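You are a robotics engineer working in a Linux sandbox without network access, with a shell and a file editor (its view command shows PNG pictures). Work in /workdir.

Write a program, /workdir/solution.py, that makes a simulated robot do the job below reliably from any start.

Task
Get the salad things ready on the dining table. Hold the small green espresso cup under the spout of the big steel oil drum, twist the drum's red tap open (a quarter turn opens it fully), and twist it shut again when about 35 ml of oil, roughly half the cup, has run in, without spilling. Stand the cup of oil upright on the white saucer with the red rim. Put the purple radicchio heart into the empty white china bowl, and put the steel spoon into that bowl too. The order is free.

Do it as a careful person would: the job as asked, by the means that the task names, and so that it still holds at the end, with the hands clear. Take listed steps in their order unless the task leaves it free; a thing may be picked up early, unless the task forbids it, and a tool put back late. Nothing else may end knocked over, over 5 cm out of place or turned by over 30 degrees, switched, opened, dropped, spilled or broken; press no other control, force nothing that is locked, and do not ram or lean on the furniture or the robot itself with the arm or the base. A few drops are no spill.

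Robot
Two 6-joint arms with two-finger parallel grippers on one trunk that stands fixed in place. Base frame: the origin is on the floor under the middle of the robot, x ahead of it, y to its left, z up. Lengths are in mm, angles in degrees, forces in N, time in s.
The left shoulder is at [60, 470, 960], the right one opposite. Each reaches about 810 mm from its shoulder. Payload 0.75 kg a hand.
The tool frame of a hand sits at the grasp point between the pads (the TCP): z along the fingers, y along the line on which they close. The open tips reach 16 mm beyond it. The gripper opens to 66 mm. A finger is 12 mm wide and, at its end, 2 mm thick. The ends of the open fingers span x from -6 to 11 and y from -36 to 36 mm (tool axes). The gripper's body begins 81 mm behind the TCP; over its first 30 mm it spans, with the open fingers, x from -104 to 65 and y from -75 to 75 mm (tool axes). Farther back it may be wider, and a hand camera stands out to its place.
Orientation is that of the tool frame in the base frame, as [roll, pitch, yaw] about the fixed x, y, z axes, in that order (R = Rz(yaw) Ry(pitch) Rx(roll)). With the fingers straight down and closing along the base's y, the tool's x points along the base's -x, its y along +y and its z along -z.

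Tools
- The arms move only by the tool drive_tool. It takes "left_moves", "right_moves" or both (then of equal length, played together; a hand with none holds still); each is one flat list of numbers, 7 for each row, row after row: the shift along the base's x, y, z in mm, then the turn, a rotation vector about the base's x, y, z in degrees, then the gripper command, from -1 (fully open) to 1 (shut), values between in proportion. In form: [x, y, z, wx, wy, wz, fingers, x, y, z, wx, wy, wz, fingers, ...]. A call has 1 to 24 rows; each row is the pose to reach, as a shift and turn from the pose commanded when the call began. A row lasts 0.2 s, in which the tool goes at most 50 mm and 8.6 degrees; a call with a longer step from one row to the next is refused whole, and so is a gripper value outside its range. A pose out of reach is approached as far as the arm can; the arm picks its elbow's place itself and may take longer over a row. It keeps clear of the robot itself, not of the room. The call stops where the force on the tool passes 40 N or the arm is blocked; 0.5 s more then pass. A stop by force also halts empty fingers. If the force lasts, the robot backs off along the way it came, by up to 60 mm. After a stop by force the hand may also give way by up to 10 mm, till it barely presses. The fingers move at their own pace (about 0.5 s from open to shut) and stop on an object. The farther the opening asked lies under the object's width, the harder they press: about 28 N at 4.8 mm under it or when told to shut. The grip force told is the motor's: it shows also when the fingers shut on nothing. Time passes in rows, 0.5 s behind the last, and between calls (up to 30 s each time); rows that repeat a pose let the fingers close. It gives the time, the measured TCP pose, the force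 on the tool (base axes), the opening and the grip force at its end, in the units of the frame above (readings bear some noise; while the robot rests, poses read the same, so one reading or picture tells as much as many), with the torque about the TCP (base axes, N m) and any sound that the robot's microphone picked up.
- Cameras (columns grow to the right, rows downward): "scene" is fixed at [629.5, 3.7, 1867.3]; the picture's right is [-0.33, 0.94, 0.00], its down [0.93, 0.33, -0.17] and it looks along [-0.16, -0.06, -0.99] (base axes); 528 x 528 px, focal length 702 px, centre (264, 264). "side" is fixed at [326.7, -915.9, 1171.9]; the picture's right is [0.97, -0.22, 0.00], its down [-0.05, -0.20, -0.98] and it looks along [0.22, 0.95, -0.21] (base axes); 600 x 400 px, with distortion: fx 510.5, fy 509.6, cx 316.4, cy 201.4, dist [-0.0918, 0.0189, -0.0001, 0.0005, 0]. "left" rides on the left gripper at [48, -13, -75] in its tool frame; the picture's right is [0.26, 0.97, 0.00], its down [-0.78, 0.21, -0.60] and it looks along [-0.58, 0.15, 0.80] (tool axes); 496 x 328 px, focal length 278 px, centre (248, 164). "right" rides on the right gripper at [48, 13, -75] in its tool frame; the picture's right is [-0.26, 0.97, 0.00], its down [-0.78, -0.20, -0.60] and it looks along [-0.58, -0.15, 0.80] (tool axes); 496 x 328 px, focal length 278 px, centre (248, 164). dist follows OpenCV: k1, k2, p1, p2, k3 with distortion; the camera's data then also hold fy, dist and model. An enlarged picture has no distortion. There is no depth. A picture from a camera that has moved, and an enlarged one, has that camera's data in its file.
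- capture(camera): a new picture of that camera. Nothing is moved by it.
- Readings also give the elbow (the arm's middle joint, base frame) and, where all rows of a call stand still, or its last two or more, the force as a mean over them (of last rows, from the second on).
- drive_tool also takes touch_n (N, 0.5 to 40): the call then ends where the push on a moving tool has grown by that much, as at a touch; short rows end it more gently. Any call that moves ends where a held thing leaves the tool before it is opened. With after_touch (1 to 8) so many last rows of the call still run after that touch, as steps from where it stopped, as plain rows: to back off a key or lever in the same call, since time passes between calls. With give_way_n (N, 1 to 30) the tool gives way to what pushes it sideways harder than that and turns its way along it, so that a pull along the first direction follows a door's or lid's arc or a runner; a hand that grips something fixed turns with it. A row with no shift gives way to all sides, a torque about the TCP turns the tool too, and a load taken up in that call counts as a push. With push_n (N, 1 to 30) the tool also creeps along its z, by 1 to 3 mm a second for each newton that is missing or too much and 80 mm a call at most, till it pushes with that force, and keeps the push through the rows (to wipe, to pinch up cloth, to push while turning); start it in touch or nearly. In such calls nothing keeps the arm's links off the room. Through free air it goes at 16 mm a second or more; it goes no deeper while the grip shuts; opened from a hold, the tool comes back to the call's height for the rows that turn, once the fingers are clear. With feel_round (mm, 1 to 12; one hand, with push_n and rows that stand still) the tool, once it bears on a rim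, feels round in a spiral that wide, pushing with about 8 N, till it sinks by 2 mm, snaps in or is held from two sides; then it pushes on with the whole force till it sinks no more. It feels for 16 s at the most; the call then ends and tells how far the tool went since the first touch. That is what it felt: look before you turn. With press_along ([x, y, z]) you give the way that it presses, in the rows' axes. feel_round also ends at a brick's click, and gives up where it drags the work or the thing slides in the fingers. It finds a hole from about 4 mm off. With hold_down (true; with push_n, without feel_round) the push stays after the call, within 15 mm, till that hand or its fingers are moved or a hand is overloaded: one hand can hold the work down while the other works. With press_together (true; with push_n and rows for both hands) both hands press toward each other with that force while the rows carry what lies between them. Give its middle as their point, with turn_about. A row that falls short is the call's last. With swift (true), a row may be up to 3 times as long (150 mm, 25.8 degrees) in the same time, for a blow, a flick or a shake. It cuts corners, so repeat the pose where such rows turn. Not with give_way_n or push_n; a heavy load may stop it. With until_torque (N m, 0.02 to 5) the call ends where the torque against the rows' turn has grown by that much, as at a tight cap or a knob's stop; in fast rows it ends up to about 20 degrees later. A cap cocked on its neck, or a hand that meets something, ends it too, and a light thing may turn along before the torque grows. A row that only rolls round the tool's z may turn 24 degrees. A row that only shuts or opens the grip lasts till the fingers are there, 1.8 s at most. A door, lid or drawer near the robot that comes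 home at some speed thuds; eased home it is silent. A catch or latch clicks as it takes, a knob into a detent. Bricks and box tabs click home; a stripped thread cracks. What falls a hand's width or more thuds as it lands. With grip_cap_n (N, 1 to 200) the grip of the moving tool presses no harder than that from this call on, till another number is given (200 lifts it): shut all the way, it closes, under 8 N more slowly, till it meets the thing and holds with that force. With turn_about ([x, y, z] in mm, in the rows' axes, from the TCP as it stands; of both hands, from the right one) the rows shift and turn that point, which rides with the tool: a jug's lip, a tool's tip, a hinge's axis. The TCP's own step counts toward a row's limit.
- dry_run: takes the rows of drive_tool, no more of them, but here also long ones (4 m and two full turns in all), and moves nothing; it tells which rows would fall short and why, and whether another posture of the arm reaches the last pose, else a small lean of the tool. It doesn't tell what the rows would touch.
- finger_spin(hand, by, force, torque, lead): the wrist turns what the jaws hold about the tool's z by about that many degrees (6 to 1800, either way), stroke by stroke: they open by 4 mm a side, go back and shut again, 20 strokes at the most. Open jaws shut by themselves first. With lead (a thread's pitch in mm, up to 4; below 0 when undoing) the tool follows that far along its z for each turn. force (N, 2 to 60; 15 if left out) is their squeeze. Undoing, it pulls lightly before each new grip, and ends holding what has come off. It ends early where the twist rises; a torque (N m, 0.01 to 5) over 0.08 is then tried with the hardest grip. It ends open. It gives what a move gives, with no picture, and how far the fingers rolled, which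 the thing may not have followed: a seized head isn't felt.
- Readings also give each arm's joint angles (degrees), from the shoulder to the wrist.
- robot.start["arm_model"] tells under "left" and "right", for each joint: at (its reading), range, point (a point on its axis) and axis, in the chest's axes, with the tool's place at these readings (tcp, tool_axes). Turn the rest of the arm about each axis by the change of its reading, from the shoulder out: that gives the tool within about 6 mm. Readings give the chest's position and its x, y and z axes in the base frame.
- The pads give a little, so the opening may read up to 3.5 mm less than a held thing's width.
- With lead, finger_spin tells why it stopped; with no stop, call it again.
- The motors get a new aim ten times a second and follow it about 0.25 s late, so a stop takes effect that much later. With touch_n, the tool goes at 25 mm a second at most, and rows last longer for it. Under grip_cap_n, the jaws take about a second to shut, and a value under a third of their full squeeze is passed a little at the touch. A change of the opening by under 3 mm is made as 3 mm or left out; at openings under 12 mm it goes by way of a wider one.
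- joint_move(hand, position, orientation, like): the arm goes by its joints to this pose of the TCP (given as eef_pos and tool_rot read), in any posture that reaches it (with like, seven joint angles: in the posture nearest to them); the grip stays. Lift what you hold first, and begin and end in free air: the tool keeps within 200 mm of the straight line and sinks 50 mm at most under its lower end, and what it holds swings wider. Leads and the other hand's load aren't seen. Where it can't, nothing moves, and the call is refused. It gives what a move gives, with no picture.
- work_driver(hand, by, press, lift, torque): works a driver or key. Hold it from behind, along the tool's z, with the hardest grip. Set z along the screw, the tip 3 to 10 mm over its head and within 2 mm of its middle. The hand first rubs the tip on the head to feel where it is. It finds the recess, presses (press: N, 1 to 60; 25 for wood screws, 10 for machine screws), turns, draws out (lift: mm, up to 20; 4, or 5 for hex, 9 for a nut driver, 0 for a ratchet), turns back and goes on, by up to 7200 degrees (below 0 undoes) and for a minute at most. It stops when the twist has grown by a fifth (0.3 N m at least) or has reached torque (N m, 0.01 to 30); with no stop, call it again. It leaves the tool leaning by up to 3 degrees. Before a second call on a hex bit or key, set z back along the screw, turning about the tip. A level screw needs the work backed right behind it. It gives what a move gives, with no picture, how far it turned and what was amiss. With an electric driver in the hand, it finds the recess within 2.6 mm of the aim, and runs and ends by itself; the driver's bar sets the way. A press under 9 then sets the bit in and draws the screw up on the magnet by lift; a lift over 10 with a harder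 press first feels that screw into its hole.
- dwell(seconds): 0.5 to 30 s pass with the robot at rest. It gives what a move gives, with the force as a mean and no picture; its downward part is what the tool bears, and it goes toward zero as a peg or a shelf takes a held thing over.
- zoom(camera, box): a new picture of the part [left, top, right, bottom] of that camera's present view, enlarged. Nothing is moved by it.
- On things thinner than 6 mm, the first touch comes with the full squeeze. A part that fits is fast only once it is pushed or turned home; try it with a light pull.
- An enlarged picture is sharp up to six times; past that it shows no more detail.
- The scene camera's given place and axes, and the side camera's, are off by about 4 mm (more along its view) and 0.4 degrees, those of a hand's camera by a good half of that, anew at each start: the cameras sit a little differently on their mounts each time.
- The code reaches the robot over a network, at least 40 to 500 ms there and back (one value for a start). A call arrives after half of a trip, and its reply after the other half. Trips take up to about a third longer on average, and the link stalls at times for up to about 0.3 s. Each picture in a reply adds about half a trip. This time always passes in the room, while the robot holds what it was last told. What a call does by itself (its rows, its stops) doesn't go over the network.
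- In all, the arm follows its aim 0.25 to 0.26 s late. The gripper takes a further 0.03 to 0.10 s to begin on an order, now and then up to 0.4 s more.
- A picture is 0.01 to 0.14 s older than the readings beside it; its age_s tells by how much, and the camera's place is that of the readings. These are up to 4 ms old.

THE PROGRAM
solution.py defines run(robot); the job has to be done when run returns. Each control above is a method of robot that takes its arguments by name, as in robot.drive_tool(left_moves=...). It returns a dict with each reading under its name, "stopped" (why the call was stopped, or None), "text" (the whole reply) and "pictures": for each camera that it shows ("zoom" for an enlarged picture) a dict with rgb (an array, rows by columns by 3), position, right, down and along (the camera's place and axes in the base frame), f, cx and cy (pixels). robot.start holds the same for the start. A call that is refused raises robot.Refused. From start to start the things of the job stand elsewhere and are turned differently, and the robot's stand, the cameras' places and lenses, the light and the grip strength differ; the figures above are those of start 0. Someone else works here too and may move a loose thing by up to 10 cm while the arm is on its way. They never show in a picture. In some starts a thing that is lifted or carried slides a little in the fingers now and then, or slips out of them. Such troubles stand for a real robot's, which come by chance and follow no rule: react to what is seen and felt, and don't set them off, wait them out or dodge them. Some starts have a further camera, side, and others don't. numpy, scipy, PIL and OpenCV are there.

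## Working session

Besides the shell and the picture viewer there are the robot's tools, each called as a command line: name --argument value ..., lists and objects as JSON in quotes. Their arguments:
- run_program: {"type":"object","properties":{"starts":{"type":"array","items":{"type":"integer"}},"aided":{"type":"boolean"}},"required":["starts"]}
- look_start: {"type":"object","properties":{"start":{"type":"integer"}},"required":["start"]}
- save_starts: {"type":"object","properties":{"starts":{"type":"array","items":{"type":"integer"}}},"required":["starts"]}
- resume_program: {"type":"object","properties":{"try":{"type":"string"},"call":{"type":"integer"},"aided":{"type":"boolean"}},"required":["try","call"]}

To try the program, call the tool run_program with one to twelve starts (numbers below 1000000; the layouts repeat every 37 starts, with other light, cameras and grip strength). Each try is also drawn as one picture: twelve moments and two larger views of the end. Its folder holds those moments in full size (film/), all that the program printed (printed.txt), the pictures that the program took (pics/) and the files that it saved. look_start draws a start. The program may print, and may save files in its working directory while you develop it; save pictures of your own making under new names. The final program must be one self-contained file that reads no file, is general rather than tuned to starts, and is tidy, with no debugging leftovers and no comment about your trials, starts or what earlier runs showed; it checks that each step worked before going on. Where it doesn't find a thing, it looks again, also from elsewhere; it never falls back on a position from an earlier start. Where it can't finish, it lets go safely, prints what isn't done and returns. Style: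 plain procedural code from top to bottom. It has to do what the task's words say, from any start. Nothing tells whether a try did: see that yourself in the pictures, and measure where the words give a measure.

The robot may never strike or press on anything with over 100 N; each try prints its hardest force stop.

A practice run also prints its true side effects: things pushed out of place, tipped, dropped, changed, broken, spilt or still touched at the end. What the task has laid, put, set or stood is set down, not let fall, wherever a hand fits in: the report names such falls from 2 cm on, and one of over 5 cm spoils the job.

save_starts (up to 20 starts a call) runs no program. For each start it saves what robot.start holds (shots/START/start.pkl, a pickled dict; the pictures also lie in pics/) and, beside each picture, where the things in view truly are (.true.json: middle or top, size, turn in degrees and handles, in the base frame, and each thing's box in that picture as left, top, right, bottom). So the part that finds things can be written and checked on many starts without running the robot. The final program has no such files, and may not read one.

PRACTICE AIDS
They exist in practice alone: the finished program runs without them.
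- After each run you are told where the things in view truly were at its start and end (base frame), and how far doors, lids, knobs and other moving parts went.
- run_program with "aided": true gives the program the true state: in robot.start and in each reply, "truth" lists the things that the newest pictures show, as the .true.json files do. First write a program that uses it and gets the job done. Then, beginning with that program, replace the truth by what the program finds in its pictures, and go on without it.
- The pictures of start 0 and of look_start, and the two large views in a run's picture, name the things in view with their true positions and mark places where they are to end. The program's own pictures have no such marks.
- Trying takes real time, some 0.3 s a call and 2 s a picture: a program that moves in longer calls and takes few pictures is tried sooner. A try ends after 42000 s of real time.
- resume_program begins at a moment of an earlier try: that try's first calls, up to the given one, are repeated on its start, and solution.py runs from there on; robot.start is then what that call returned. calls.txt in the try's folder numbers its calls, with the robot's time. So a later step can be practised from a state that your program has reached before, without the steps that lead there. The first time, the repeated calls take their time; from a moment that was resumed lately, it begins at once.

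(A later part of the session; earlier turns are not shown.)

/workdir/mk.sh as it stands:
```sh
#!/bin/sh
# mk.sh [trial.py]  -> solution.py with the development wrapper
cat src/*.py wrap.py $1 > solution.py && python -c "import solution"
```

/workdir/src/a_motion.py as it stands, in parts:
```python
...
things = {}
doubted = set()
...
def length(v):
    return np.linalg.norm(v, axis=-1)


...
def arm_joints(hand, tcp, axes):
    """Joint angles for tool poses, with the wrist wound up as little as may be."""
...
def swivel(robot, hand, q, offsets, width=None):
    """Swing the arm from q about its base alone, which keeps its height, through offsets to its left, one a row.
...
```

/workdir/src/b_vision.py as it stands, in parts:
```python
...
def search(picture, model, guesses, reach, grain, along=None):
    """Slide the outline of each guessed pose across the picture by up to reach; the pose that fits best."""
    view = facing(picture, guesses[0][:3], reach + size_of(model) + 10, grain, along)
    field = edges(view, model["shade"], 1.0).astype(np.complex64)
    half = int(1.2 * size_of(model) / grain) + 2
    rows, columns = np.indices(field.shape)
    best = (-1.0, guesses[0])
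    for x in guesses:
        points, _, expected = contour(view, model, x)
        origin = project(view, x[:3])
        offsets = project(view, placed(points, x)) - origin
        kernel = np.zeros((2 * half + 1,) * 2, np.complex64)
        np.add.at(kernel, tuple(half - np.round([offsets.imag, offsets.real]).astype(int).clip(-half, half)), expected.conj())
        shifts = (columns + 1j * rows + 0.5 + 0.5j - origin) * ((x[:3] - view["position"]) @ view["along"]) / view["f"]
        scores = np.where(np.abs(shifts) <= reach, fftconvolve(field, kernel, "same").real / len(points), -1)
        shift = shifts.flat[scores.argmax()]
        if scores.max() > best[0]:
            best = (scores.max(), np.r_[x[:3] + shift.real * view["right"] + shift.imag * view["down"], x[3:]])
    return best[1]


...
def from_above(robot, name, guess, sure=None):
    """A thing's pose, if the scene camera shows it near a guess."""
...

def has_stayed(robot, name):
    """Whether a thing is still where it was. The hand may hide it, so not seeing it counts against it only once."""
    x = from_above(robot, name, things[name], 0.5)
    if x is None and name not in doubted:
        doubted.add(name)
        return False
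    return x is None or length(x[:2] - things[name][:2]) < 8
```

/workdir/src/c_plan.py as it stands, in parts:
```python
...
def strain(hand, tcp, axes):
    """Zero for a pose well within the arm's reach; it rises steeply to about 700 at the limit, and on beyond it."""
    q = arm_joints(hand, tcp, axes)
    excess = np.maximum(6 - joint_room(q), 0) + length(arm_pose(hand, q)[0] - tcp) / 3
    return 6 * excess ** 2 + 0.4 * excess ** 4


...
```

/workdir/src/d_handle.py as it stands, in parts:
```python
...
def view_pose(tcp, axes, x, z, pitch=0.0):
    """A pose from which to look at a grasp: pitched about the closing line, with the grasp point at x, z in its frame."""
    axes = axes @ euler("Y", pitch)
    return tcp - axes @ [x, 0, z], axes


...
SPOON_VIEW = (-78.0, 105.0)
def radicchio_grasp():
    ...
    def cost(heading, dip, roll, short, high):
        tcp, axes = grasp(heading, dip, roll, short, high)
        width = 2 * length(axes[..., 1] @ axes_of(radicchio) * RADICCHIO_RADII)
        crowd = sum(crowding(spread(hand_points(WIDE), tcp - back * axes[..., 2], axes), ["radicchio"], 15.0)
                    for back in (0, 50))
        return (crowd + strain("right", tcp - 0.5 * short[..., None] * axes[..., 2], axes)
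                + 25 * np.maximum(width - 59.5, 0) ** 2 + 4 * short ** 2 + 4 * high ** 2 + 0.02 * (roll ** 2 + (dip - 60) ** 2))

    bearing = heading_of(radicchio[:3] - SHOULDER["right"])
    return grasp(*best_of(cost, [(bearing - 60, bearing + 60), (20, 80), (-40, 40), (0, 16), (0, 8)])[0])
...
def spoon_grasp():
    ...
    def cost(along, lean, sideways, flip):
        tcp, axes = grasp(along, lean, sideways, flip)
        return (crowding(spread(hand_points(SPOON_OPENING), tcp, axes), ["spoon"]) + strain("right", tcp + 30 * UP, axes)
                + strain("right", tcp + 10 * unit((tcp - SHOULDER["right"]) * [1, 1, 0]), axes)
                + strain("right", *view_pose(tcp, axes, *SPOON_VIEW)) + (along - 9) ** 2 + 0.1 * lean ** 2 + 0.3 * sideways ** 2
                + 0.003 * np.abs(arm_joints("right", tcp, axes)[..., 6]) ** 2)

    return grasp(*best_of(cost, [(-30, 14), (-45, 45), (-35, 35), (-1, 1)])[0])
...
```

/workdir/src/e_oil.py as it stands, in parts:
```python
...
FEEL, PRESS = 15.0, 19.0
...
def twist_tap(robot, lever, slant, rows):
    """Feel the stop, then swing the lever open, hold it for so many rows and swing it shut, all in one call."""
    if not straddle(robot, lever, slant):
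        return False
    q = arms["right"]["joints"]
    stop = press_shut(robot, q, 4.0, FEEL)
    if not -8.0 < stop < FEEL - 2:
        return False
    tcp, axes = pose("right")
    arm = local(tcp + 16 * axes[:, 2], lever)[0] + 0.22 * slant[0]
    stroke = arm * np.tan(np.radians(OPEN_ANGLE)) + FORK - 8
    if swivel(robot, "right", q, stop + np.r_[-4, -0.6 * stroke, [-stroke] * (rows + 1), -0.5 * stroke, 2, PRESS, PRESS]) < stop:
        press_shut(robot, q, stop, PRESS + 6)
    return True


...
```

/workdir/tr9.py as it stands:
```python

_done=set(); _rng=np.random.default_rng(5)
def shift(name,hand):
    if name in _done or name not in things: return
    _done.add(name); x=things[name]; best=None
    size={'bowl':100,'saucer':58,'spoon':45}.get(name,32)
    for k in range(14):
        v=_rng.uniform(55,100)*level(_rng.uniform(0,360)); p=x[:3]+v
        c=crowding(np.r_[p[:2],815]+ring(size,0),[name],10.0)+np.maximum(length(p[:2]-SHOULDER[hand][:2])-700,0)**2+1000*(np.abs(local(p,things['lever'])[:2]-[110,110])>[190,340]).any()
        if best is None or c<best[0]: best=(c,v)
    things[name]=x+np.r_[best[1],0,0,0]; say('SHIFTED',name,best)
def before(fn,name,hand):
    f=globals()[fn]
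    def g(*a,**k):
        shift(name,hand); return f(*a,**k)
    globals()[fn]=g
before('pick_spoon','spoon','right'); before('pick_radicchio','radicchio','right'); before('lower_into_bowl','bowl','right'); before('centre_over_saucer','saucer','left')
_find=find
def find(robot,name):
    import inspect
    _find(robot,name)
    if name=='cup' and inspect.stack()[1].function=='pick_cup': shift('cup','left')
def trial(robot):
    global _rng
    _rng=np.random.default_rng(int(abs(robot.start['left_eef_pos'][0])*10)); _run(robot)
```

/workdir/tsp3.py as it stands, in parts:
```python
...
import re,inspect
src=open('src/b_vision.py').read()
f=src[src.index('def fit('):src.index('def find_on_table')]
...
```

```bash
cd /workdir && python - <<'E'
def sub(f,a,b):
    s=open(f).read(); assert s.count(a)==1,(f,a,s.count(a)); open(f,'w').write(s.replace(a,b))
A,B,D,E,F=['src/%s.py'%n for n in ('a_motion','b_vision','d_handle','e_oil','f_run')]
s=open(B).read(); s=s[:s.index('def has_stayed')]+'''def has_stayed(robot, name):
    """Whether a thing is still where it was. The hand may be hiding it, so only the first doubt counts."""
    if name in doubted:
        return True
    x = from_above(robot, name, things[name], 0.5)
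    if x is None or length(x[:2] - things[name][:2]) > 8:
        doubted.add(name)
    return name not in doubted
'''
open(B,'w').write(s)
sub(B,'''        np.add.at(kernel, tuple(half - np.round([offsets.imag, offsets.real]).astype(int).clip(-half, half)), expected.conj())
''','''        cells = half - np.round([offsets.imag, offsets.real]).astype(int).clip(-half, half)
        np.add.at(kernel, tuple(cells), expected.conj())
''')
sub(D,'''                + 25 * np.maximum(width - 59.5, 0) ** 2 + 4 * short ** 2 + 4 * high ** 2 + 0.02 * (roll ** 2 + (dip - 60) ** 2))
''','''                + 25 * np.maximum(width - 59.5, 0) ** 2 + 4 * short ** 2 + 4 * high ** 2
                + 0.02 * (roll ** 2 + (dip - 60) ** 2))
''')
sub(D,'''                + strain("right", *view_pose(tcp, axes, *SPOON_VIEW)) + (along - 9) ** 2 + 0.1 * lean ** 2 + 0.3 * sideways ** 2
                + 0.003 * np.abs(arm_joints("right", tcp, axes)[..., 6]) ** 2)
''','''                + strain("right", *view_pose(tcp, axes, *SPOON_VIEW)) + 0.003 * arm_joints("right", tcp, axes)[..., 6] ** 2
                + (along - 9) ** 2 + 0.1 * lean ** 2 + 0.3 * sideways ** 2)
''')
sub(E,'''    if swivel(robot, "right", q, stop + np.r_[-4, -0.6 * stroke, [-stroke] * (rows + 1), -0.5 * stroke, 2, PRESS, PRESS]) < stop:
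''','''    swing = np.r_[-4, -0.6 * stroke, [-stroke] * (rows + 1), -0.5 * stroke, 2, PRESS, PRESS]
    if swivel(robot, "right", q, stop + swing) < stop:
''')
E
./mk.sh tr9.py && awk 'length>125{print FILENAME": "FNR": "length}' src/*.py
```

```text
(no output)
```

run_program --starts '[113,115,111,116,117,118]' --aided true

```text
start 113: the program ran to its end; ended at 421 s after 254 calls; force stops 0; side effects: none; picture: runs/046_start113/film.png
truly, at the start (base frame, mm): espresso cup middle [467.0, 96.0, 816.0], turned 140.0 degrees; saucer middle [381.0, 4.0, 797.0], turned -69.0 degrees; radicchio heart middle [658.0, -35.0, 816.0], turned 135.0 degrees; china bowl middle [700.0, -219.0, 829.0], turned 135.0 degrees; spoon middle [505.0, -98.0, 799.0], turned -158.0 degrees; oil tap middle [592.0, 54.0, 904.0], turned to 0.0 degrees (shut 0.0, open 90.0)
truly, at the end (base frame, mm): espresso cup middle [383.0, 6.0, 824.0], turned 98.0 degrees; saucer middle [381.0, 4.0, 797.0], turned -69.0 degrees; radicchio heart middle [668.0, -218.0, 829.0], turned 109.0 degrees; china bowl middle [696.0, -218.0, 829.0], turned 134.0 degrees; spoon middle [737.0, -259.0, 848.0], turned 139.0 degrees; oil drum middle [719.0, 183.0, 1032.0], turned -44.0 degrees
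truly, parts that move: oil tap turns from 0 (shut) to 90 (open) degrees: 0 at the start, 0 to 0 on the way, -0 at the end
solution.py:1443: UserWarning: Gimbal lock detected. Setting third angle to zero since it is not possible to uniquely determine all angles.
  r=f(*a,**k); after(r,*a,**k); return r

start 115: the program ran to its end; ended at 420 s after 223 calls; force stops 0; side effects: none; picture: runs/046_start115/film.png
truly, at the start (base frame, mm): espresso cup middle [460.0, 134.0, 816.0], turned 135.0 degrees; saucer middle [494.0, 8.0, 797.0], turned -42.0 degrees; radicchio heart middle [658.0, -35.0, 816.0], turned 135.0 degrees; china bowl middle [700.0, -219.0, 829.0], turned 135.0 degrees; spoon middle [530.0, -136.0, 799.0], turned -151.0 degrees; oil tap middle [592.0, 54.0, 904.0], turned to 0.0 degrees (shut 0.0, open 90.0)
truly, at the end (base frame, mm): espresso cup middle [494.0, 18.0, 824.0], turned 102.0 degrees; saucer middle [494.0, 8.0, 797.0], turned -42.0 degrees; radicchio heart middle [709.0, -240.0, 823.0], turned 92.0 degrees; china bowl middle [697.0, -222.0, 829.0], turned 135.0 degrees; spoon middle [697.0, -176.0, 845.0], turned -117.0 degrees; oil drum middle [718.0, 182.0, 1032.0], turned -44.0 degrees
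truly, parts that move: oil tap turns from 0 (shut) to 90 (open) degrees: 0 at the start, 0 to 0 on the way, -0 at the end
solution.py:1443: UserWarning: Gimbal lock detected. Setting third angle to zero since it is not possible to uniquely determine all angles.
  r=f(*a,**k); after(r,*a,**k); return r

start 111: the program ran to its end; ended at 439 s after 235 calls; force stops 0; side effects: none; picture: runs/046_start111/film.png
truly, at the start (base frame, mm): espresso cup middle [405.0, 144.0, 816.0], turned -47.0 degrees; saucer middle [497.0, 15.0, 797.0], turned -154.0 degrees; radicchio heart middle [658.0, -35.0, 816.0], turned 135.0 degrees; china bowl middle [700.0, -219.0, 829.0], turned 135.0 degrees; spoon middle [546.0, -146.0, 799.0], turned -149.0 degrees; oil tap middle [592.0, 55.0, 904.0], turned to 0.0 degrees (shut 0.0, open 90.0)
truly, at the end (base frame, mm): espresso cup middle [498.0, -2.0, 824.0], turned -83.0 degrees; saucer middle [496.0, 15.0, 797.0], turned -153.0 degrees; radicchio heart middle [696.0, -250.0, 830.0], turned 146.0 degrees; china bowl middle [700.0, -220.0, 829.0], turned 135.0 degrees; spoon middle [720.0, -182.0, 846.0], turned -122.0 degrees; oil drum middle [718.0, 182.0, 1032.0], turned -44.0 degrees
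truly, parts that move: oil tap turns from 0 (shut) to 90 (open) degrees: 0 at the start, 0 to 6.6 on the way, -0 at the end

start 116: the program ran to its end; ended at 510 s after 250 calls; force stops 0; side effects: none; picture: runs/046_start116/film.png
truly, at the start (base frame, mm): espresso cup middle [460.0, 134.0, 816.0], turned 135.0 degrees; saucer middle [398.0, -4.0, 797.0], turned 126.0 degrees; radicchio heart middle [658.0, -35.0, 816.0], turned 135.0 degrees; china bowl middle [700.0, -219.0, 829.0], turned 135.0 degrees; spoon middle [526.0, -103.0, 799.0], turned -166.0 degrees; oil tap middle [592.0, 54.0, 904.0], turned to 0.0 degrees (shut 0.0, open 90.0)
truly, at the end (base frame, mm): espresso cup middle [397.0, -3.0, 824.0], turned 134.0 degrees; saucer middle [398.0, -4.0, 797.0], turned 126.0 degrees; radicchio heart middle [685.0, -225.0, 820.0], turned 124.0 degrees; china bowl middle [704.0, -220.0, 829.0], turned 136.0 degrees; spoon middle [759.0, -229.0, 848.0], turned 137.0 degrees; oil drum middle [718.0, 182.0, 1032.0], turned -45.0 degrees
truly, parts that move: oil tap turns from 0 (shut) to 90 (open) degrees: 0 at the start, 0 to 0 on the way, -0 at the end

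start 117: the program ran to its end; ended at 483 s after 238 calls; force stops 0; side effects: none; picture: runs/046_start117/film.png
truly, at the start (base frame, mm): espresso cup middle [433.0, 118.0, 816.0], turned 137.0 degrees; saucer middle [339.0, 36.0, 797.0], turned 148.0 degrees; radicchio heart middle [614.0, -59.0, 816.0], turned -40.0 degrees; china bowl middle [700.0, -219.0, 829.0], turned 135.0 degrees; spoon middle [465.0, -72.0, 799.0], turned 30.0 degrees; oil tap middle [592.0, 54.0, 904.0], turned to 0.0 degrees (shut 0.0, open 90.0)
truly, at the end (base frame, mm): espresso cup middle [342.0, 38.0, 824.0], turned 98.0 degrees; saucer middle [339.0, 36.0, 797.0], turned 148.0 degrees; radicchio heart middle [713.0, -201.0, 822.0], turned -20.0 degrees; china bowl middle [701.0, -219.0, 829.0], turned 134.0 degrees; spoon middle [720.0, -265.0, 847.0], turned 146.0 degrees; oil drum middle [718.0, 182.0, 1032.0], turned -44.0 degrees
truly, parts that move: oil tap turns from 0 (shut) to 90 (open) degrees: 0 at the start, 0 to 0 on the way, -0 at the end

start 118: the program ran to its end; ended at 406 s after 234 calls; force stops 0; side effects: none; picture: runs/046_start118/film.png
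truly, at the start (base frame, mm): espresso cup middle [460.0, 134.0, 816.0], turned 135.0 degrees; saucer middle [374.0, 2.0, 797.0], turned 114.0 degrees; radicchio heart middle [658.0, -35.0, 816.0], turned 135.0 degrees; china bowl middle [700.0, -219.0, 829.0], turned 135.0 degrees; spoon middle [499.0, -81.0, 799.0], turned 23.0 degrees; oil tap middle [592.0, 54.0, 904.0], turned to 0.0 degrees (shut 0.0, open 90.0)
truly, at the end (base frame, mm): espresso cup middle [375.0, 2.0, 824.0], turned 88.0 degrees; saucer middle [374.0, 2.0, 797.0], turned 114.0 degrees; radicchio heart middle [673.0, -209.0, 830.0], turned 98.0 degrees; china bowl middle [700.0, -219.0, 829.0], turned 135.0 degrees; spoon middle [731.0, -259.0, 846.0], turned 130.0 degrees; oil drum middle [718.0, 182.0, 1032.0], turned -45.0 degrees
truly, parts that move: oil tap turns from 0 (shut) to 90 (open) degrees: 0 at the start, 0 to 0 on the way, -0 at the end
```

```bash
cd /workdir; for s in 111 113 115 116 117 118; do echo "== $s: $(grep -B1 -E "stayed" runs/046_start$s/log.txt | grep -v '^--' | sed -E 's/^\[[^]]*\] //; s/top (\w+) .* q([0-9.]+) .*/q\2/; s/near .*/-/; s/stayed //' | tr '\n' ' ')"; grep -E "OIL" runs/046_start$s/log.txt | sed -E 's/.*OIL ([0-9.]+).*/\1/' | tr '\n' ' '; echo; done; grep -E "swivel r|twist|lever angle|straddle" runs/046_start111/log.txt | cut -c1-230
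```

```text
== 111: q0.53 spoon False - spoon True q0.07 radicchio False - radicchio True q0.98 cup True q0.18 saucer False   l 26 at [482.8   8.3 863.5] [-47.  34.  -1.] err [-0.5  0.2  2.3] rot 0.3 gap 52.1 q [48. 37. 92.  0. -5.  0.] F [ 14. -15.  -8.] sag [1.9 0.3]  saucer True 
13.7 27.1 35.1 
== 113: q0.36 spoon False - spoon True q1.04 radicchio True q1.00 cup True q0.15 saucer False   l 27 at [365.   -9.8 868.7] [-58.  30.   4.] err [ 0.9 -3.7  5.3] rot 0.9 gap 53.9 q [ 58.  29. 110.  -0. -19.  -4.] F [  8. -12. -11.] sag [1.6 0.4]  saucer True 
12.2 26.7 32.1 34.7 
== 115: q0.97 spoon True q0.17 radicchio False - radicchio True q0.19 cup False - cup True q0.15 saucer False   l 28 at [499.2  17.5 854.8] [-46.  33.  -3.] err [1.5 0.4 0.3] rot 0.3 gap 51.4 q [46. 39. 91. -0. -7.  3.] F [ 12. -13. -10.] sag [1.9 0.4]  saucer True 
13.3 26.3 32.6 
== 116: q0.81 spoon False - spoon True q1.00 radicchio True q1.01 cup True q1.00 cup True q0.19 saucer False   l 26 at [391.5 -21.3 857.3] [-56.  31.   2.] err [ 0.2 -1.4 -0.1] rot 0.2 gap 50.8 q [ 56.  33. 103.  -1. -16.  -1.] F [  8. -12. -11.] sag [1.6 0.2]  saucer True 
12.9 25.5 32.6 
== 117: q0.91 spoon False - spoon True q0.03 radicchio False - radicchio True q1.00 cup True q0.17 saucer False   l 32 at [335.9  29.9 864.6] [-58.  33.  -2.] err [ 2.  -1.4  4.4] rot 0.4 gap 53.6 q [ 58.  23. 120.   0. -20.   2.] F [  7. -13. -10.] sag [1.5 0.2]  saucer True 
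11.9 23.9 34.7 
== 118: q0.91 spoon True q1.00 radicchio True q1.00 cup True q0.20 saucer False   l 28 at [368.2  -1.9 874.6] [-57.  31.   1.] err [ 1.7 -3.1  5.2] rot 0.8 gap 52.2 q [ 57.  27. 110.  -0. -17.  -1.] F [  8. -12. -10.] sag [1.5 0.2]  saucer True 
11.2 25.5 34.7 
[162 306s] straddle True
[163 307s]   swivel r [ 1.  11.5 19.  19. ] -> 3.9 at [573.2  43.4 902.3] gap 27.0 dq [0.3, 0.0, 0.0, 0.1, 0.7, -0.2, -0.7] F [14.  5. -0.] tap -0.0 [607.0, 72.0, 902.0]
[164 311s]   swivel r [ -0.1 -23.2 -41.2 -41.2 -41.2 -41.2 -41.2 -41.2 -41.2 -41.2 -41.2 -18.7   5.9  22.9  22.9] -> 4.4 at [574.5  45.4 907.9] gap 27.0 dq [0.5, 0.0, 0.0, -0.8, -0.4, -0.3, 0.4] F [ 7. -2.  2.] tap -0.0 [607.0, 73
[164 311s] twist 8 True
[165 312s]   swivel r [-4. -4. -4.] -> -0.0 at [575.8  47.5 913.7] gap 38.1 dq [0.0, 0.0, 0.0, -0.8, -0.4, 0.1, 0.3] F [ 0. -0.  2.] tap 0.0 [609.0, 71.0, 902.0]
[168 317s] lever angle 0.5
[174 326s] straddle True
[175 327s]   swivel r [ 1.  11.5 19.  19. ] -> 2.9 at [576.   45.1 904.1] gap 27.0 dq [0.2, 0.0, 0.0, -0.2, -0.2, 0.2, 0.1] F [ 2. -4.  1.] tap -0.0 [608.0, 72.0, 903.0]
[176 331s]   swivel r [ -1.1 -24.  -41.9 -41.9 -41.9 -41.9 -41.9 -41.9 -41.9 -41.9 -41.9 -41.9 -19.5   4.9  21.9  21.9] -> 0.7 at [577.6  43.6 904.3] gap 26.7 dq [0.1, 0.0, 0.0, -0.2, -0.3, 0.0, 0.0] F [ -6. -11.   1.] tap 5.5 [60
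[177 333s]   swivel r [-0.1 15.4 27.9 27.9] -> 3.3 at [577.2  46.9 910.6] gap 27.0 dq [0.3, 0.0, 0.0, -1.2, -0.9, 0.3, 0.9] F [ 2. -7.  2.] tap -0.0 [608.0, 72.0, 902.0]
[177 333s] twist 9 True
[178 334s]   swivel r [-4. -4. -4.] -> -1.8 at [579.7  47.1 915.5] gap 38.1 dq [-0.1, 0.0, 0.0, -0.7, -0.3, 0.1, 0.2] F [-11.  -7.   2.] tap 0.0 [610.0, 71.0, 902.0]
[181 339s] lever angle 0.9
[188 349s] straddle True
[189 350s]   swivel r [ 1.  11.5 19.  19. ] -> 1.7 at [577.1  45.6 902.7] gap 26.7 dq [0.2, 0.0, 0.0, 0.1, 0.7, -0.3, -0.9] F [14.  4. -0.] tap -0.0 [609.0, 72.0, 903.0]
[190 353s]   swivel r [ -2.3 -24.8 -42.5 -42.5 -42.5 -42.5 -42.5 -42.5 -20.4   3.7  20.7  20.7] -> -0.7 at [579.   44.1 903.4] gap 26.7 dq [0.0, 0.0, 0.0, -0.1, 0.2, -0.3, -0.4] F [15.  3.  0.] tap 6.6 [609.0, 72.0, 902.0]
[191 355s]   swivel r [-1.3 14.2 26.7 26.7] -> 2.1 at [576.5  45.6 901.2] gap 27.0 dq [0.3, 0.0, 0.0, 0.1, -0.7, -0.5, 0.5] F [ 0. -9. -1.] tap -0.0 [608.0, 72.0, 902.0]
[191 355s] twist 5 True
[192 356s]   swivel r [-4. -4. -4.] -> -3.4 at [579.3  43.4 902.3] gap 38.1 dq [-0.3, 0.0, 0.0, -0.2, -0.2, 0.1, 0.2] F [-13. -10.   1.] tap 0.0 [610.0, 71.0, 902.0]
[195 361s] lever angle 1.2
[235 437s] lever angle 0.9
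```

```bash
cd /workdir; cat mk.sh; wc -l src/*.py; cat src/a_motion.py
```

```text
#!/bin/sh
# mk.sh [trial.py]  -> solution.py with the development wrapper
cat src/*.py wrap.py $1 > solution.py && python -c "import solution"
  315 src/a_motion.py
  268 src/b_vision.py
  113 src/c_plan.py
  268 src/d_handle.py
  395 src/e_oil.py
   35 src/f_run.py
 1394 total
"""Put the radicchio and the spoon into the bowl, fill the cup at the oil tap and stand it on the saucer.

Lengths are in mm and angles in degrees. A thing's pose is [x, y, z, yaw, tilt about x, tilt about y].
"""
import cv2
import numpy as np
from scipy.optimize import differential_evolution, least_squares
from scipy.signal import fftconvolve
from scipy.spatial.transform import Rotation

UP = np.array([0.0, 0.0, 1.0])
TABLE = 790.0
SHOULDER = {"left": np.array([60.0, 470.0, 960.0]), "right": np.array([60.0, -470.0, 960.0])}
MIRROR = {"left": -1.0, "right": 1.0}
UPPER_ARM, FOREARM, WRIST, ELBOW_KINK = 305.85, 300.0, 199.7, 11.23
DEAD_BAND = np.array([0.11, 1.15, 0.0, 0.3, 0.2, 0.14, 0.2])
USUAL_SAG = np.array([0.0, 1.5, 0.0, 0.45, 0.0, 0.1, 0.0])
SAG_SPREAD = np.array([0.1, 0.6, 0.0, 0.3, 0.0, 0.2, 0.0])
PARKED = np.array([10.0, -30.0, 0.0, 125.0, 0.0, 50.0, 0.0])
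JOINT_LIMITS = np.array([[-174.0, -69.8, 0.0, 18.0, -174.0, -104.0, -174.0], [174.0, 69.8, 0.0, 177.0, 174.0, 104.0, 174.0]])
WIDE = 66.0
NOTHING = np.zeros((0, 3))

arms = {}
things = {}
doubted = set()


class Unfinished(Exception):
    """A step that could not be done."""


# Geometry

def unit(v):
    v = np.asarray(v, float)
    return v / np.maximum(np.linalg.norm(v, axis=-1, keepdims=True), 1e-9)


def length(v):
    return np.linalg.norm(v, axis=-1)


def dot(a, b):
    return np.sum(a * b, axis=-1)


def turn(rotation_vector):
    return Rotation.from_rotvec(rotation_vector, degrees=True).as_matrix()


def turn_of(matrix):
    return Rotation.from_matrix(matrix).as_rotvec(degrees=True)


def euler(order, *angles):
    angles = np.stack(np.broadcast_arrays(*angles), -1).astype(float)
    matrices = Rotation.from_euler(order, angles.reshape(-1, len(order)), degrees=True).as_matrix()
    return matrices.reshape(angles.shape[:-1] + (3, 3))


def level(heading):
    h = np.radians(heading)
    return np.stack([np.cos(h), np.sin(h), np.zeros_like(h)], -1)


def heading_of(v):
    return np.degrees(np.arctan2(v[..., 1], v[..., 0]))


def wrap(angle):
    return (angle + 180.0) % 360.0 - 180.0


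def grid(*values):
    return np.stack(np.meshgrid(*values, indexing="ij"), -1).reshape(-1, len(values)).astype(float)


def ring(radius, z, count=36):
    return radius * level(np.arange(count) * 360.0 / count) + z * UP


def axes_of(x):
    return turn([x[4], x[5], 0]) @ turn([0, 0, x[3]])


def placed(points, x):
    return np.asarray(points, float) @ axes_of(x).T + x[:3]


def local(points, x):
    return (points - x[:3]) @ axes_of(x)


def upright(point, yaw=0.0):
    return np.r_[point, yaw, 0.0, 0.0]


def spread(points, origin, axes):
    return origin[..., None, :] + points @ np.swapaxes(axes, -1, -2)


def tool_axes(heading, dip, roll=0.0):
    """Tool frames whose fingers point along a heading and dip below level; at roll 0 the camera is underneath."""
    return euler("ZYZ", heading, 90.0 + np.asarray(dip), roll)


# Arms

def arm_pose(hand, q):
    q = np.moveaxis(q, -1, 0)
    side = MIRROR[hand]
    upper, fore = (euler("ZY", side * q[0], q[1] + bend) for bend in (ELBOW_KINK, q[3]))
    axes = fore @ euler("ZYZ", side * q[4], q[5], side * q[6])
    return SHOULDER[hand] + UPPER_ARM * upper[..., 2] + FOREARM * fore[..., 2] + WRIST * axes[..., 2], axes


def reach_with(hand, point, wrist, hand_length=WRIST):
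    """Joint angles that put the tool on a point with the given wrist angles; too far away leaves the elbow straight."""
    side, to = MIRROR[hand], point - SHOULDER[hand]
    x, y, z = np.moveaxis(FOREARM * UP + hand_length * euler("ZY", side * wrist[..., 0], wrist[..., 1])[..., 2], -1, 0)
    out, link = np.sqrt(np.maximum(length(to[..., :2]) ** 2 - y ** 2, 1.0)), np.hypot(x, z)
    bend = np.arccos(np.clip((out ** 2 + to[..., 2] ** 2 - UPPER_ARM ** 2 - link ** 2) / (2 * UPPER_ARM * link), -1, 1))
    lean = np.arctan2(out, to[..., 2]) - np.arctan2(link * np.sin(bend), UPPER_ARM + link * np.cos(bend))
    upper = np.stack([side * (heading_of(to) - np.degrees(np.arctan2(y, out))), np.degrees(lean) - ELBOW_KINK, 0 * lean,
                      np.degrees(bend - np.arctan2(x, z)) + ELBOW_KINK], -1)
    return np.concatenate([upper, np.broadcast_to(wrist, upper.shape[:-1] + (3,))], -1)


def wrist_angles(hand, inner, twist):
    """With a twist of the forearm: the wrist angles nearest to a tool frame in the forearm's, and how far they miss."""
    inner = euler("Z", -MIRROR[hand] * twist) @ inner
    pitch, roll = np.arctan2(inner[..., 0, 2], inner[..., 2, 2]), np.arctan2(inner[..., 1, 0], inner[..., 1, 1])
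    return np.stack([twist, np.degrees(pitch), MIRROR[hand] * np.degrees(roll)], -1), np.degrees(np.abs(inner[..., 1, 2]))


def arm_joints(hand, tcp, axes):
    """Joint angles for tool poses, with the wrist wound up as little as may be."""
    q = reach_with(hand, tcp - WRIST * axes[..., 2], np.zeros(3), 0.0)
    inner = np.swapaxes(arm_pose(hand, q)[1], -1, -2) @ axes
    twist = MIRROR[hand] * heading_of(inner[..., 2])
    one, other = (wrist_angles(hand, inner, wrap(twist + by))[0] for by in (0.0, 180.0))
    q[..., 4:] = np.where(np.abs(one[..., :1]) + np.abs(one[..., 2:]) > 180, other, one)
    return q


def nearest_joints(hand, tcp, axes, like):
    """Joint angles for a tool pose near like; the orientation gives a little rather than spin a straight wrist."""
    inner = arm_pose(hand, arm_joints(hand, tcp, axes) * [1, 1, 1, 1, 0, 0, 0])[1].T @ axes
    wrists, miss = wrist_angles(hand, inner, np.arange(-172.0, 172.1, 0.25))
    twist, pitch, roll = wrists.T
    roll = like[4] + like[6] - twist + wrap(twist + roll - like[4] - like[6])
    cost = (miss ** 2 + np.maximum(np.abs(roll) - 172, 0) ** 2 + (0.012 * twist) ** 2 + (0.012 * roll) ** 2
            + ((twist - like[4]) * (0.015 + 0.1 * np.abs(np.sin(np.radians(pitch))))) ** 2)
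    return reach_with(hand, tcp, np.c_[twist, pitch, roll.clip(-172, 172)][cost.argmin()])


def joint_room(q):
    """Degrees left before the nearest joint limit; the elbow's is where the arm is nearly straight."""
    q = np.moveaxis(q, -1, 0)
    return np.min([69.5 - q[1], (q[3] - 24) / 2.5, (170 - np.abs(q[4])) / 3, (100 - np.abs(q[5])) / 3,
                   (170 - np.abs(q[6])) / 3], 0)


def take_readings(reply):
    for hand, arm in arms.items():
        arm["tcp"] = np.array(reply[hand + "_eef_pos"], float)
        arm["axes"] = Rotation.from_euler("xyz", reply[hand + "_tool_rot"], degrees=True).as_matrix()
        arm["joints"] = np.array(reply[hand + "_joint angles"], float)
        arm["gap"] = reply[hand + "_finger_gap"]


def pose(hand):
    return arms[hand]["tcp"], arms[hand]["axes"]


def short_steps(hand, before, aim):
    """Joint angles on the way to an aim, no farther apart than a row can go."""
    (a, from_axes), (b, to_axes) = arm_pose(hand, before), arm_pose(hand, aim)
    if length(b - a) < 46 and length(turn_of(to_axes @ from_axes.T)) < 7.3 and np.abs(aim - before).max() < 14:
        return [aim]
    middle = (before + aim) / 2
    return short_steps(hand, before, middle) + short_steps(hand, middle, aim)


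def swing_to(robot, hand, q):
    """Let the robot itself go to joint angles; this also settles what it takes to be its commanded pose."""
    tcp, axes = arm_pose(hand, q)
    orientation = Rotation.from_matrix(axes).as_euler("xyz", degrees=True)
    try:
        reply = robot.joint_move(hand=hand, position=tcp.tolist(), orientation=orientation.tolist(), like=q.tolist())
    except robot.Refused:
        return
    take_readings(reply)
    arms[hand]["aim"] = arms[hand]["joints"] - arms[hand]["sag"] if reply["stopped"] else q


def drive(robot, hand, aims, widths=None, **options):
    """Command joint angles and finger openings, one set a row, in as few calls as may be; false when cut short."""
    arm = arms[hand]
    aims = np.clip(aims, *JOINT_LIMITS)
    widths = np.broadcast_to(arm["width"] if widths is None else widths, len(aims))
    steps = [(q, width) for before, aim, width in zip([arm["aim"], *aims], aims, widths)
             for q in short_steps(hand, before, aim)]
    while steps:
        tcp, axes = arm_pose(hand, arm["aim"])
        rows = []
        while steps and len(rows) < 24 and (not rows or length(rows[-1][3:6]) < 70):
            aim, width = steps.pop(0)
            row_tcp, row_axes = arm_pose(hand, aim)
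            rows.append(np.r_[row_tcp - tcp, turn_of(row_axes @ axes.T), np.clip(1 - 2 * width / WIDE, -1, 1)])
        reply = robot.drive_tool(**{hand + "_moves": np.ravel(rows).tolist()}, **options)
        take_readings(reply)
        arm.update(aim=aim, width=width)
        cut_short = reply["stopped"] or "out of reach" in reply["text"]
        if cut_short or np.abs(aim - arm["joints"]).max() > 60:
            arm["aim"] = arm["joints"] - arm["sag"]
            if "left the tool" in (reply["stopped"] or ""):
                arm["load"] = NOTHING
            if not reply["stopped"]:
                swing_to(robot, hand, arm["aim"])
            return not (cut_short or steps)
    return True


def follow(robot, hand, path, widths=None, free=True):
    """Go through joint angles, leading each joint by its friction and its sag; the sag is learnt in free air."""
    arm = arms[hand]
    first = last = arm["joints"]
    lead = np.clip(arm["aim"] + arm["sag"] - first, -DEAD_BAND, DEAD_BAND)
    aims = []
    for q in path:
        lead = np.clip(lead + 25 * (q - last), -DEAD_BAND, DEAD_BAND)
        aims.append(q + lead - arm["sag"])
        last = q
    if not drive(robot, hand, aims, widths):
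        return False
    if free and np.allclose(arm["aim"], aims[-1]):
        behind = arm["aim"] - arm["joints"]
        sliding = (np.abs(lead) == DEAD_BAND) & ((arm["joints"] - first) * np.sign(lead) > 0.1)
        lead = np.where(sliding, lead, np.clip(behind + arm["sag"], -DEAD_BAND, DEAD_BAND))
        arm["sag"] = np.clip(0.4 * arm["sag"] + 0.6 * (lead - behind), USUAL_SAG - SAG_SPREAD, USUAL_SAG + SAG_SPREAD)
    return True


def eased(count):
    t = np.arange(1, count + 2)[:, None].clip(max=count) / count
    return t * t * (3 - 2 * t)


def line(hand, tcp, axes, step):
    """Joint angles along a straight line towards a tool pose, at most step mm apart, as far as the arm reaches."""
    start, start_axes = pose(hand)
    first = arms[hand]["joints"]
    stops = np.linspace(tcp, start, 60)
    ends = arm_joints(hand, stops, axes)
    tcp = stops[np.argmax((ends[:, 1] < 70.0) & (ends[:, 3] > 22))]
    change = nearest_joints(hand, tcp, axes, first) - first
    swing = max(length(turn_of(axes @ start_axes.T)), abs(change[4]) / 3)
    t = eased(int(1.5 * max(length(tcp - start) / step, swing / min(6.0, step / 2.5))) + 2)
    return reach_with(hand, start + t * (tcp - start), (first + t * change)[:, 4:])


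def rear_up(robot, hand):
    """Draw a stretched arm in by bobbing the hand, so that shoulder and elbow always turn the same way."""
    for rows, shoulder, elbow in ((7, -12.0, -2.0), (4, 2.5, 13.0)):
        follow(robot, hand, arms[hand]["joints"] + eased(rows) * [0, shoulder, 0, elbow, 0, 0, 0], free=False)


def persist(robot, hand, plan, width=None, free=True):
    """Follow a path that is planned for a pace, the fingers keeping step if a new opening is given.

    Joint friction reads as a force, most of all when shoulder and elbow of a stretched arm turn against each
    other. So a move that is stopped is planned again from where the hand has got to.
    """
    arm = arms[hand]
    for pace in (1.0, 1.0, 0.6, 0.6, 0.4):
        path = plan(pace)
        widths = None if width is None else arm["width"] + eased(len(path) - 1)[:, 0] * (width - arm["width"])
        if follow(robot, hand, path, widths, free):
            return True
        if arm["joints"][3] < min(46, path[-1][3] - 2):
            rear_up(robot, hand)
    return False


def move(robot, hand, tcp, axes=None, step=25.0, width=None, free=True):
    axes = arms[hand]["axes"] if axes is None else axes
    return persist(robot, hand, lambda pace: line(hand, tcp, axes, step * pace), width, free)


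def trim_height(robot, hand, z):
    """Set the tool's height with the elbow alone, which has far less friction than the shoulder."""
    arm, elbow = arms[hand], np.eye(7)[3]
    for _ in range(4):
        if abs(z - arm["tcp"][2]) < 1.3:
            return
        rise = arm_pose(hand, arm["joints"] + elbow)[0][2] - arm["tcp"][2]
        follow(robot, hand, [arm["joints"] + elbow * (z - arm["tcp"][2]) / rise] * 2)


def swivel(robot, hand, q, offsets, width=None):
    """Swing the arm from q about its base alone, which keeps its height, through offsets to its left, one a row.

    Gives the offset that the tool has reached.
    """
    out = arm_pose(hand, q)[0] - SHOULDER[hand]
    per_degree = np.radians(length(out[:2]))
    drive(robot, hand, q - arms[hand]["sag"] + np.outer(offsets, np.eye(7)[0]) * MIRROR[hand] / per_degree, width)
    return (heading_of(arms[hand]["tcp"] - SHOULDER[hand]) - heading_of(out)) * per_degree


def set_fingers(robot, hand, width, rows=4, **options):
    drive(robot, hand, [arms[hand]["aim"]] * rows, width, **options)
    return arms[hand]["gap"]
```

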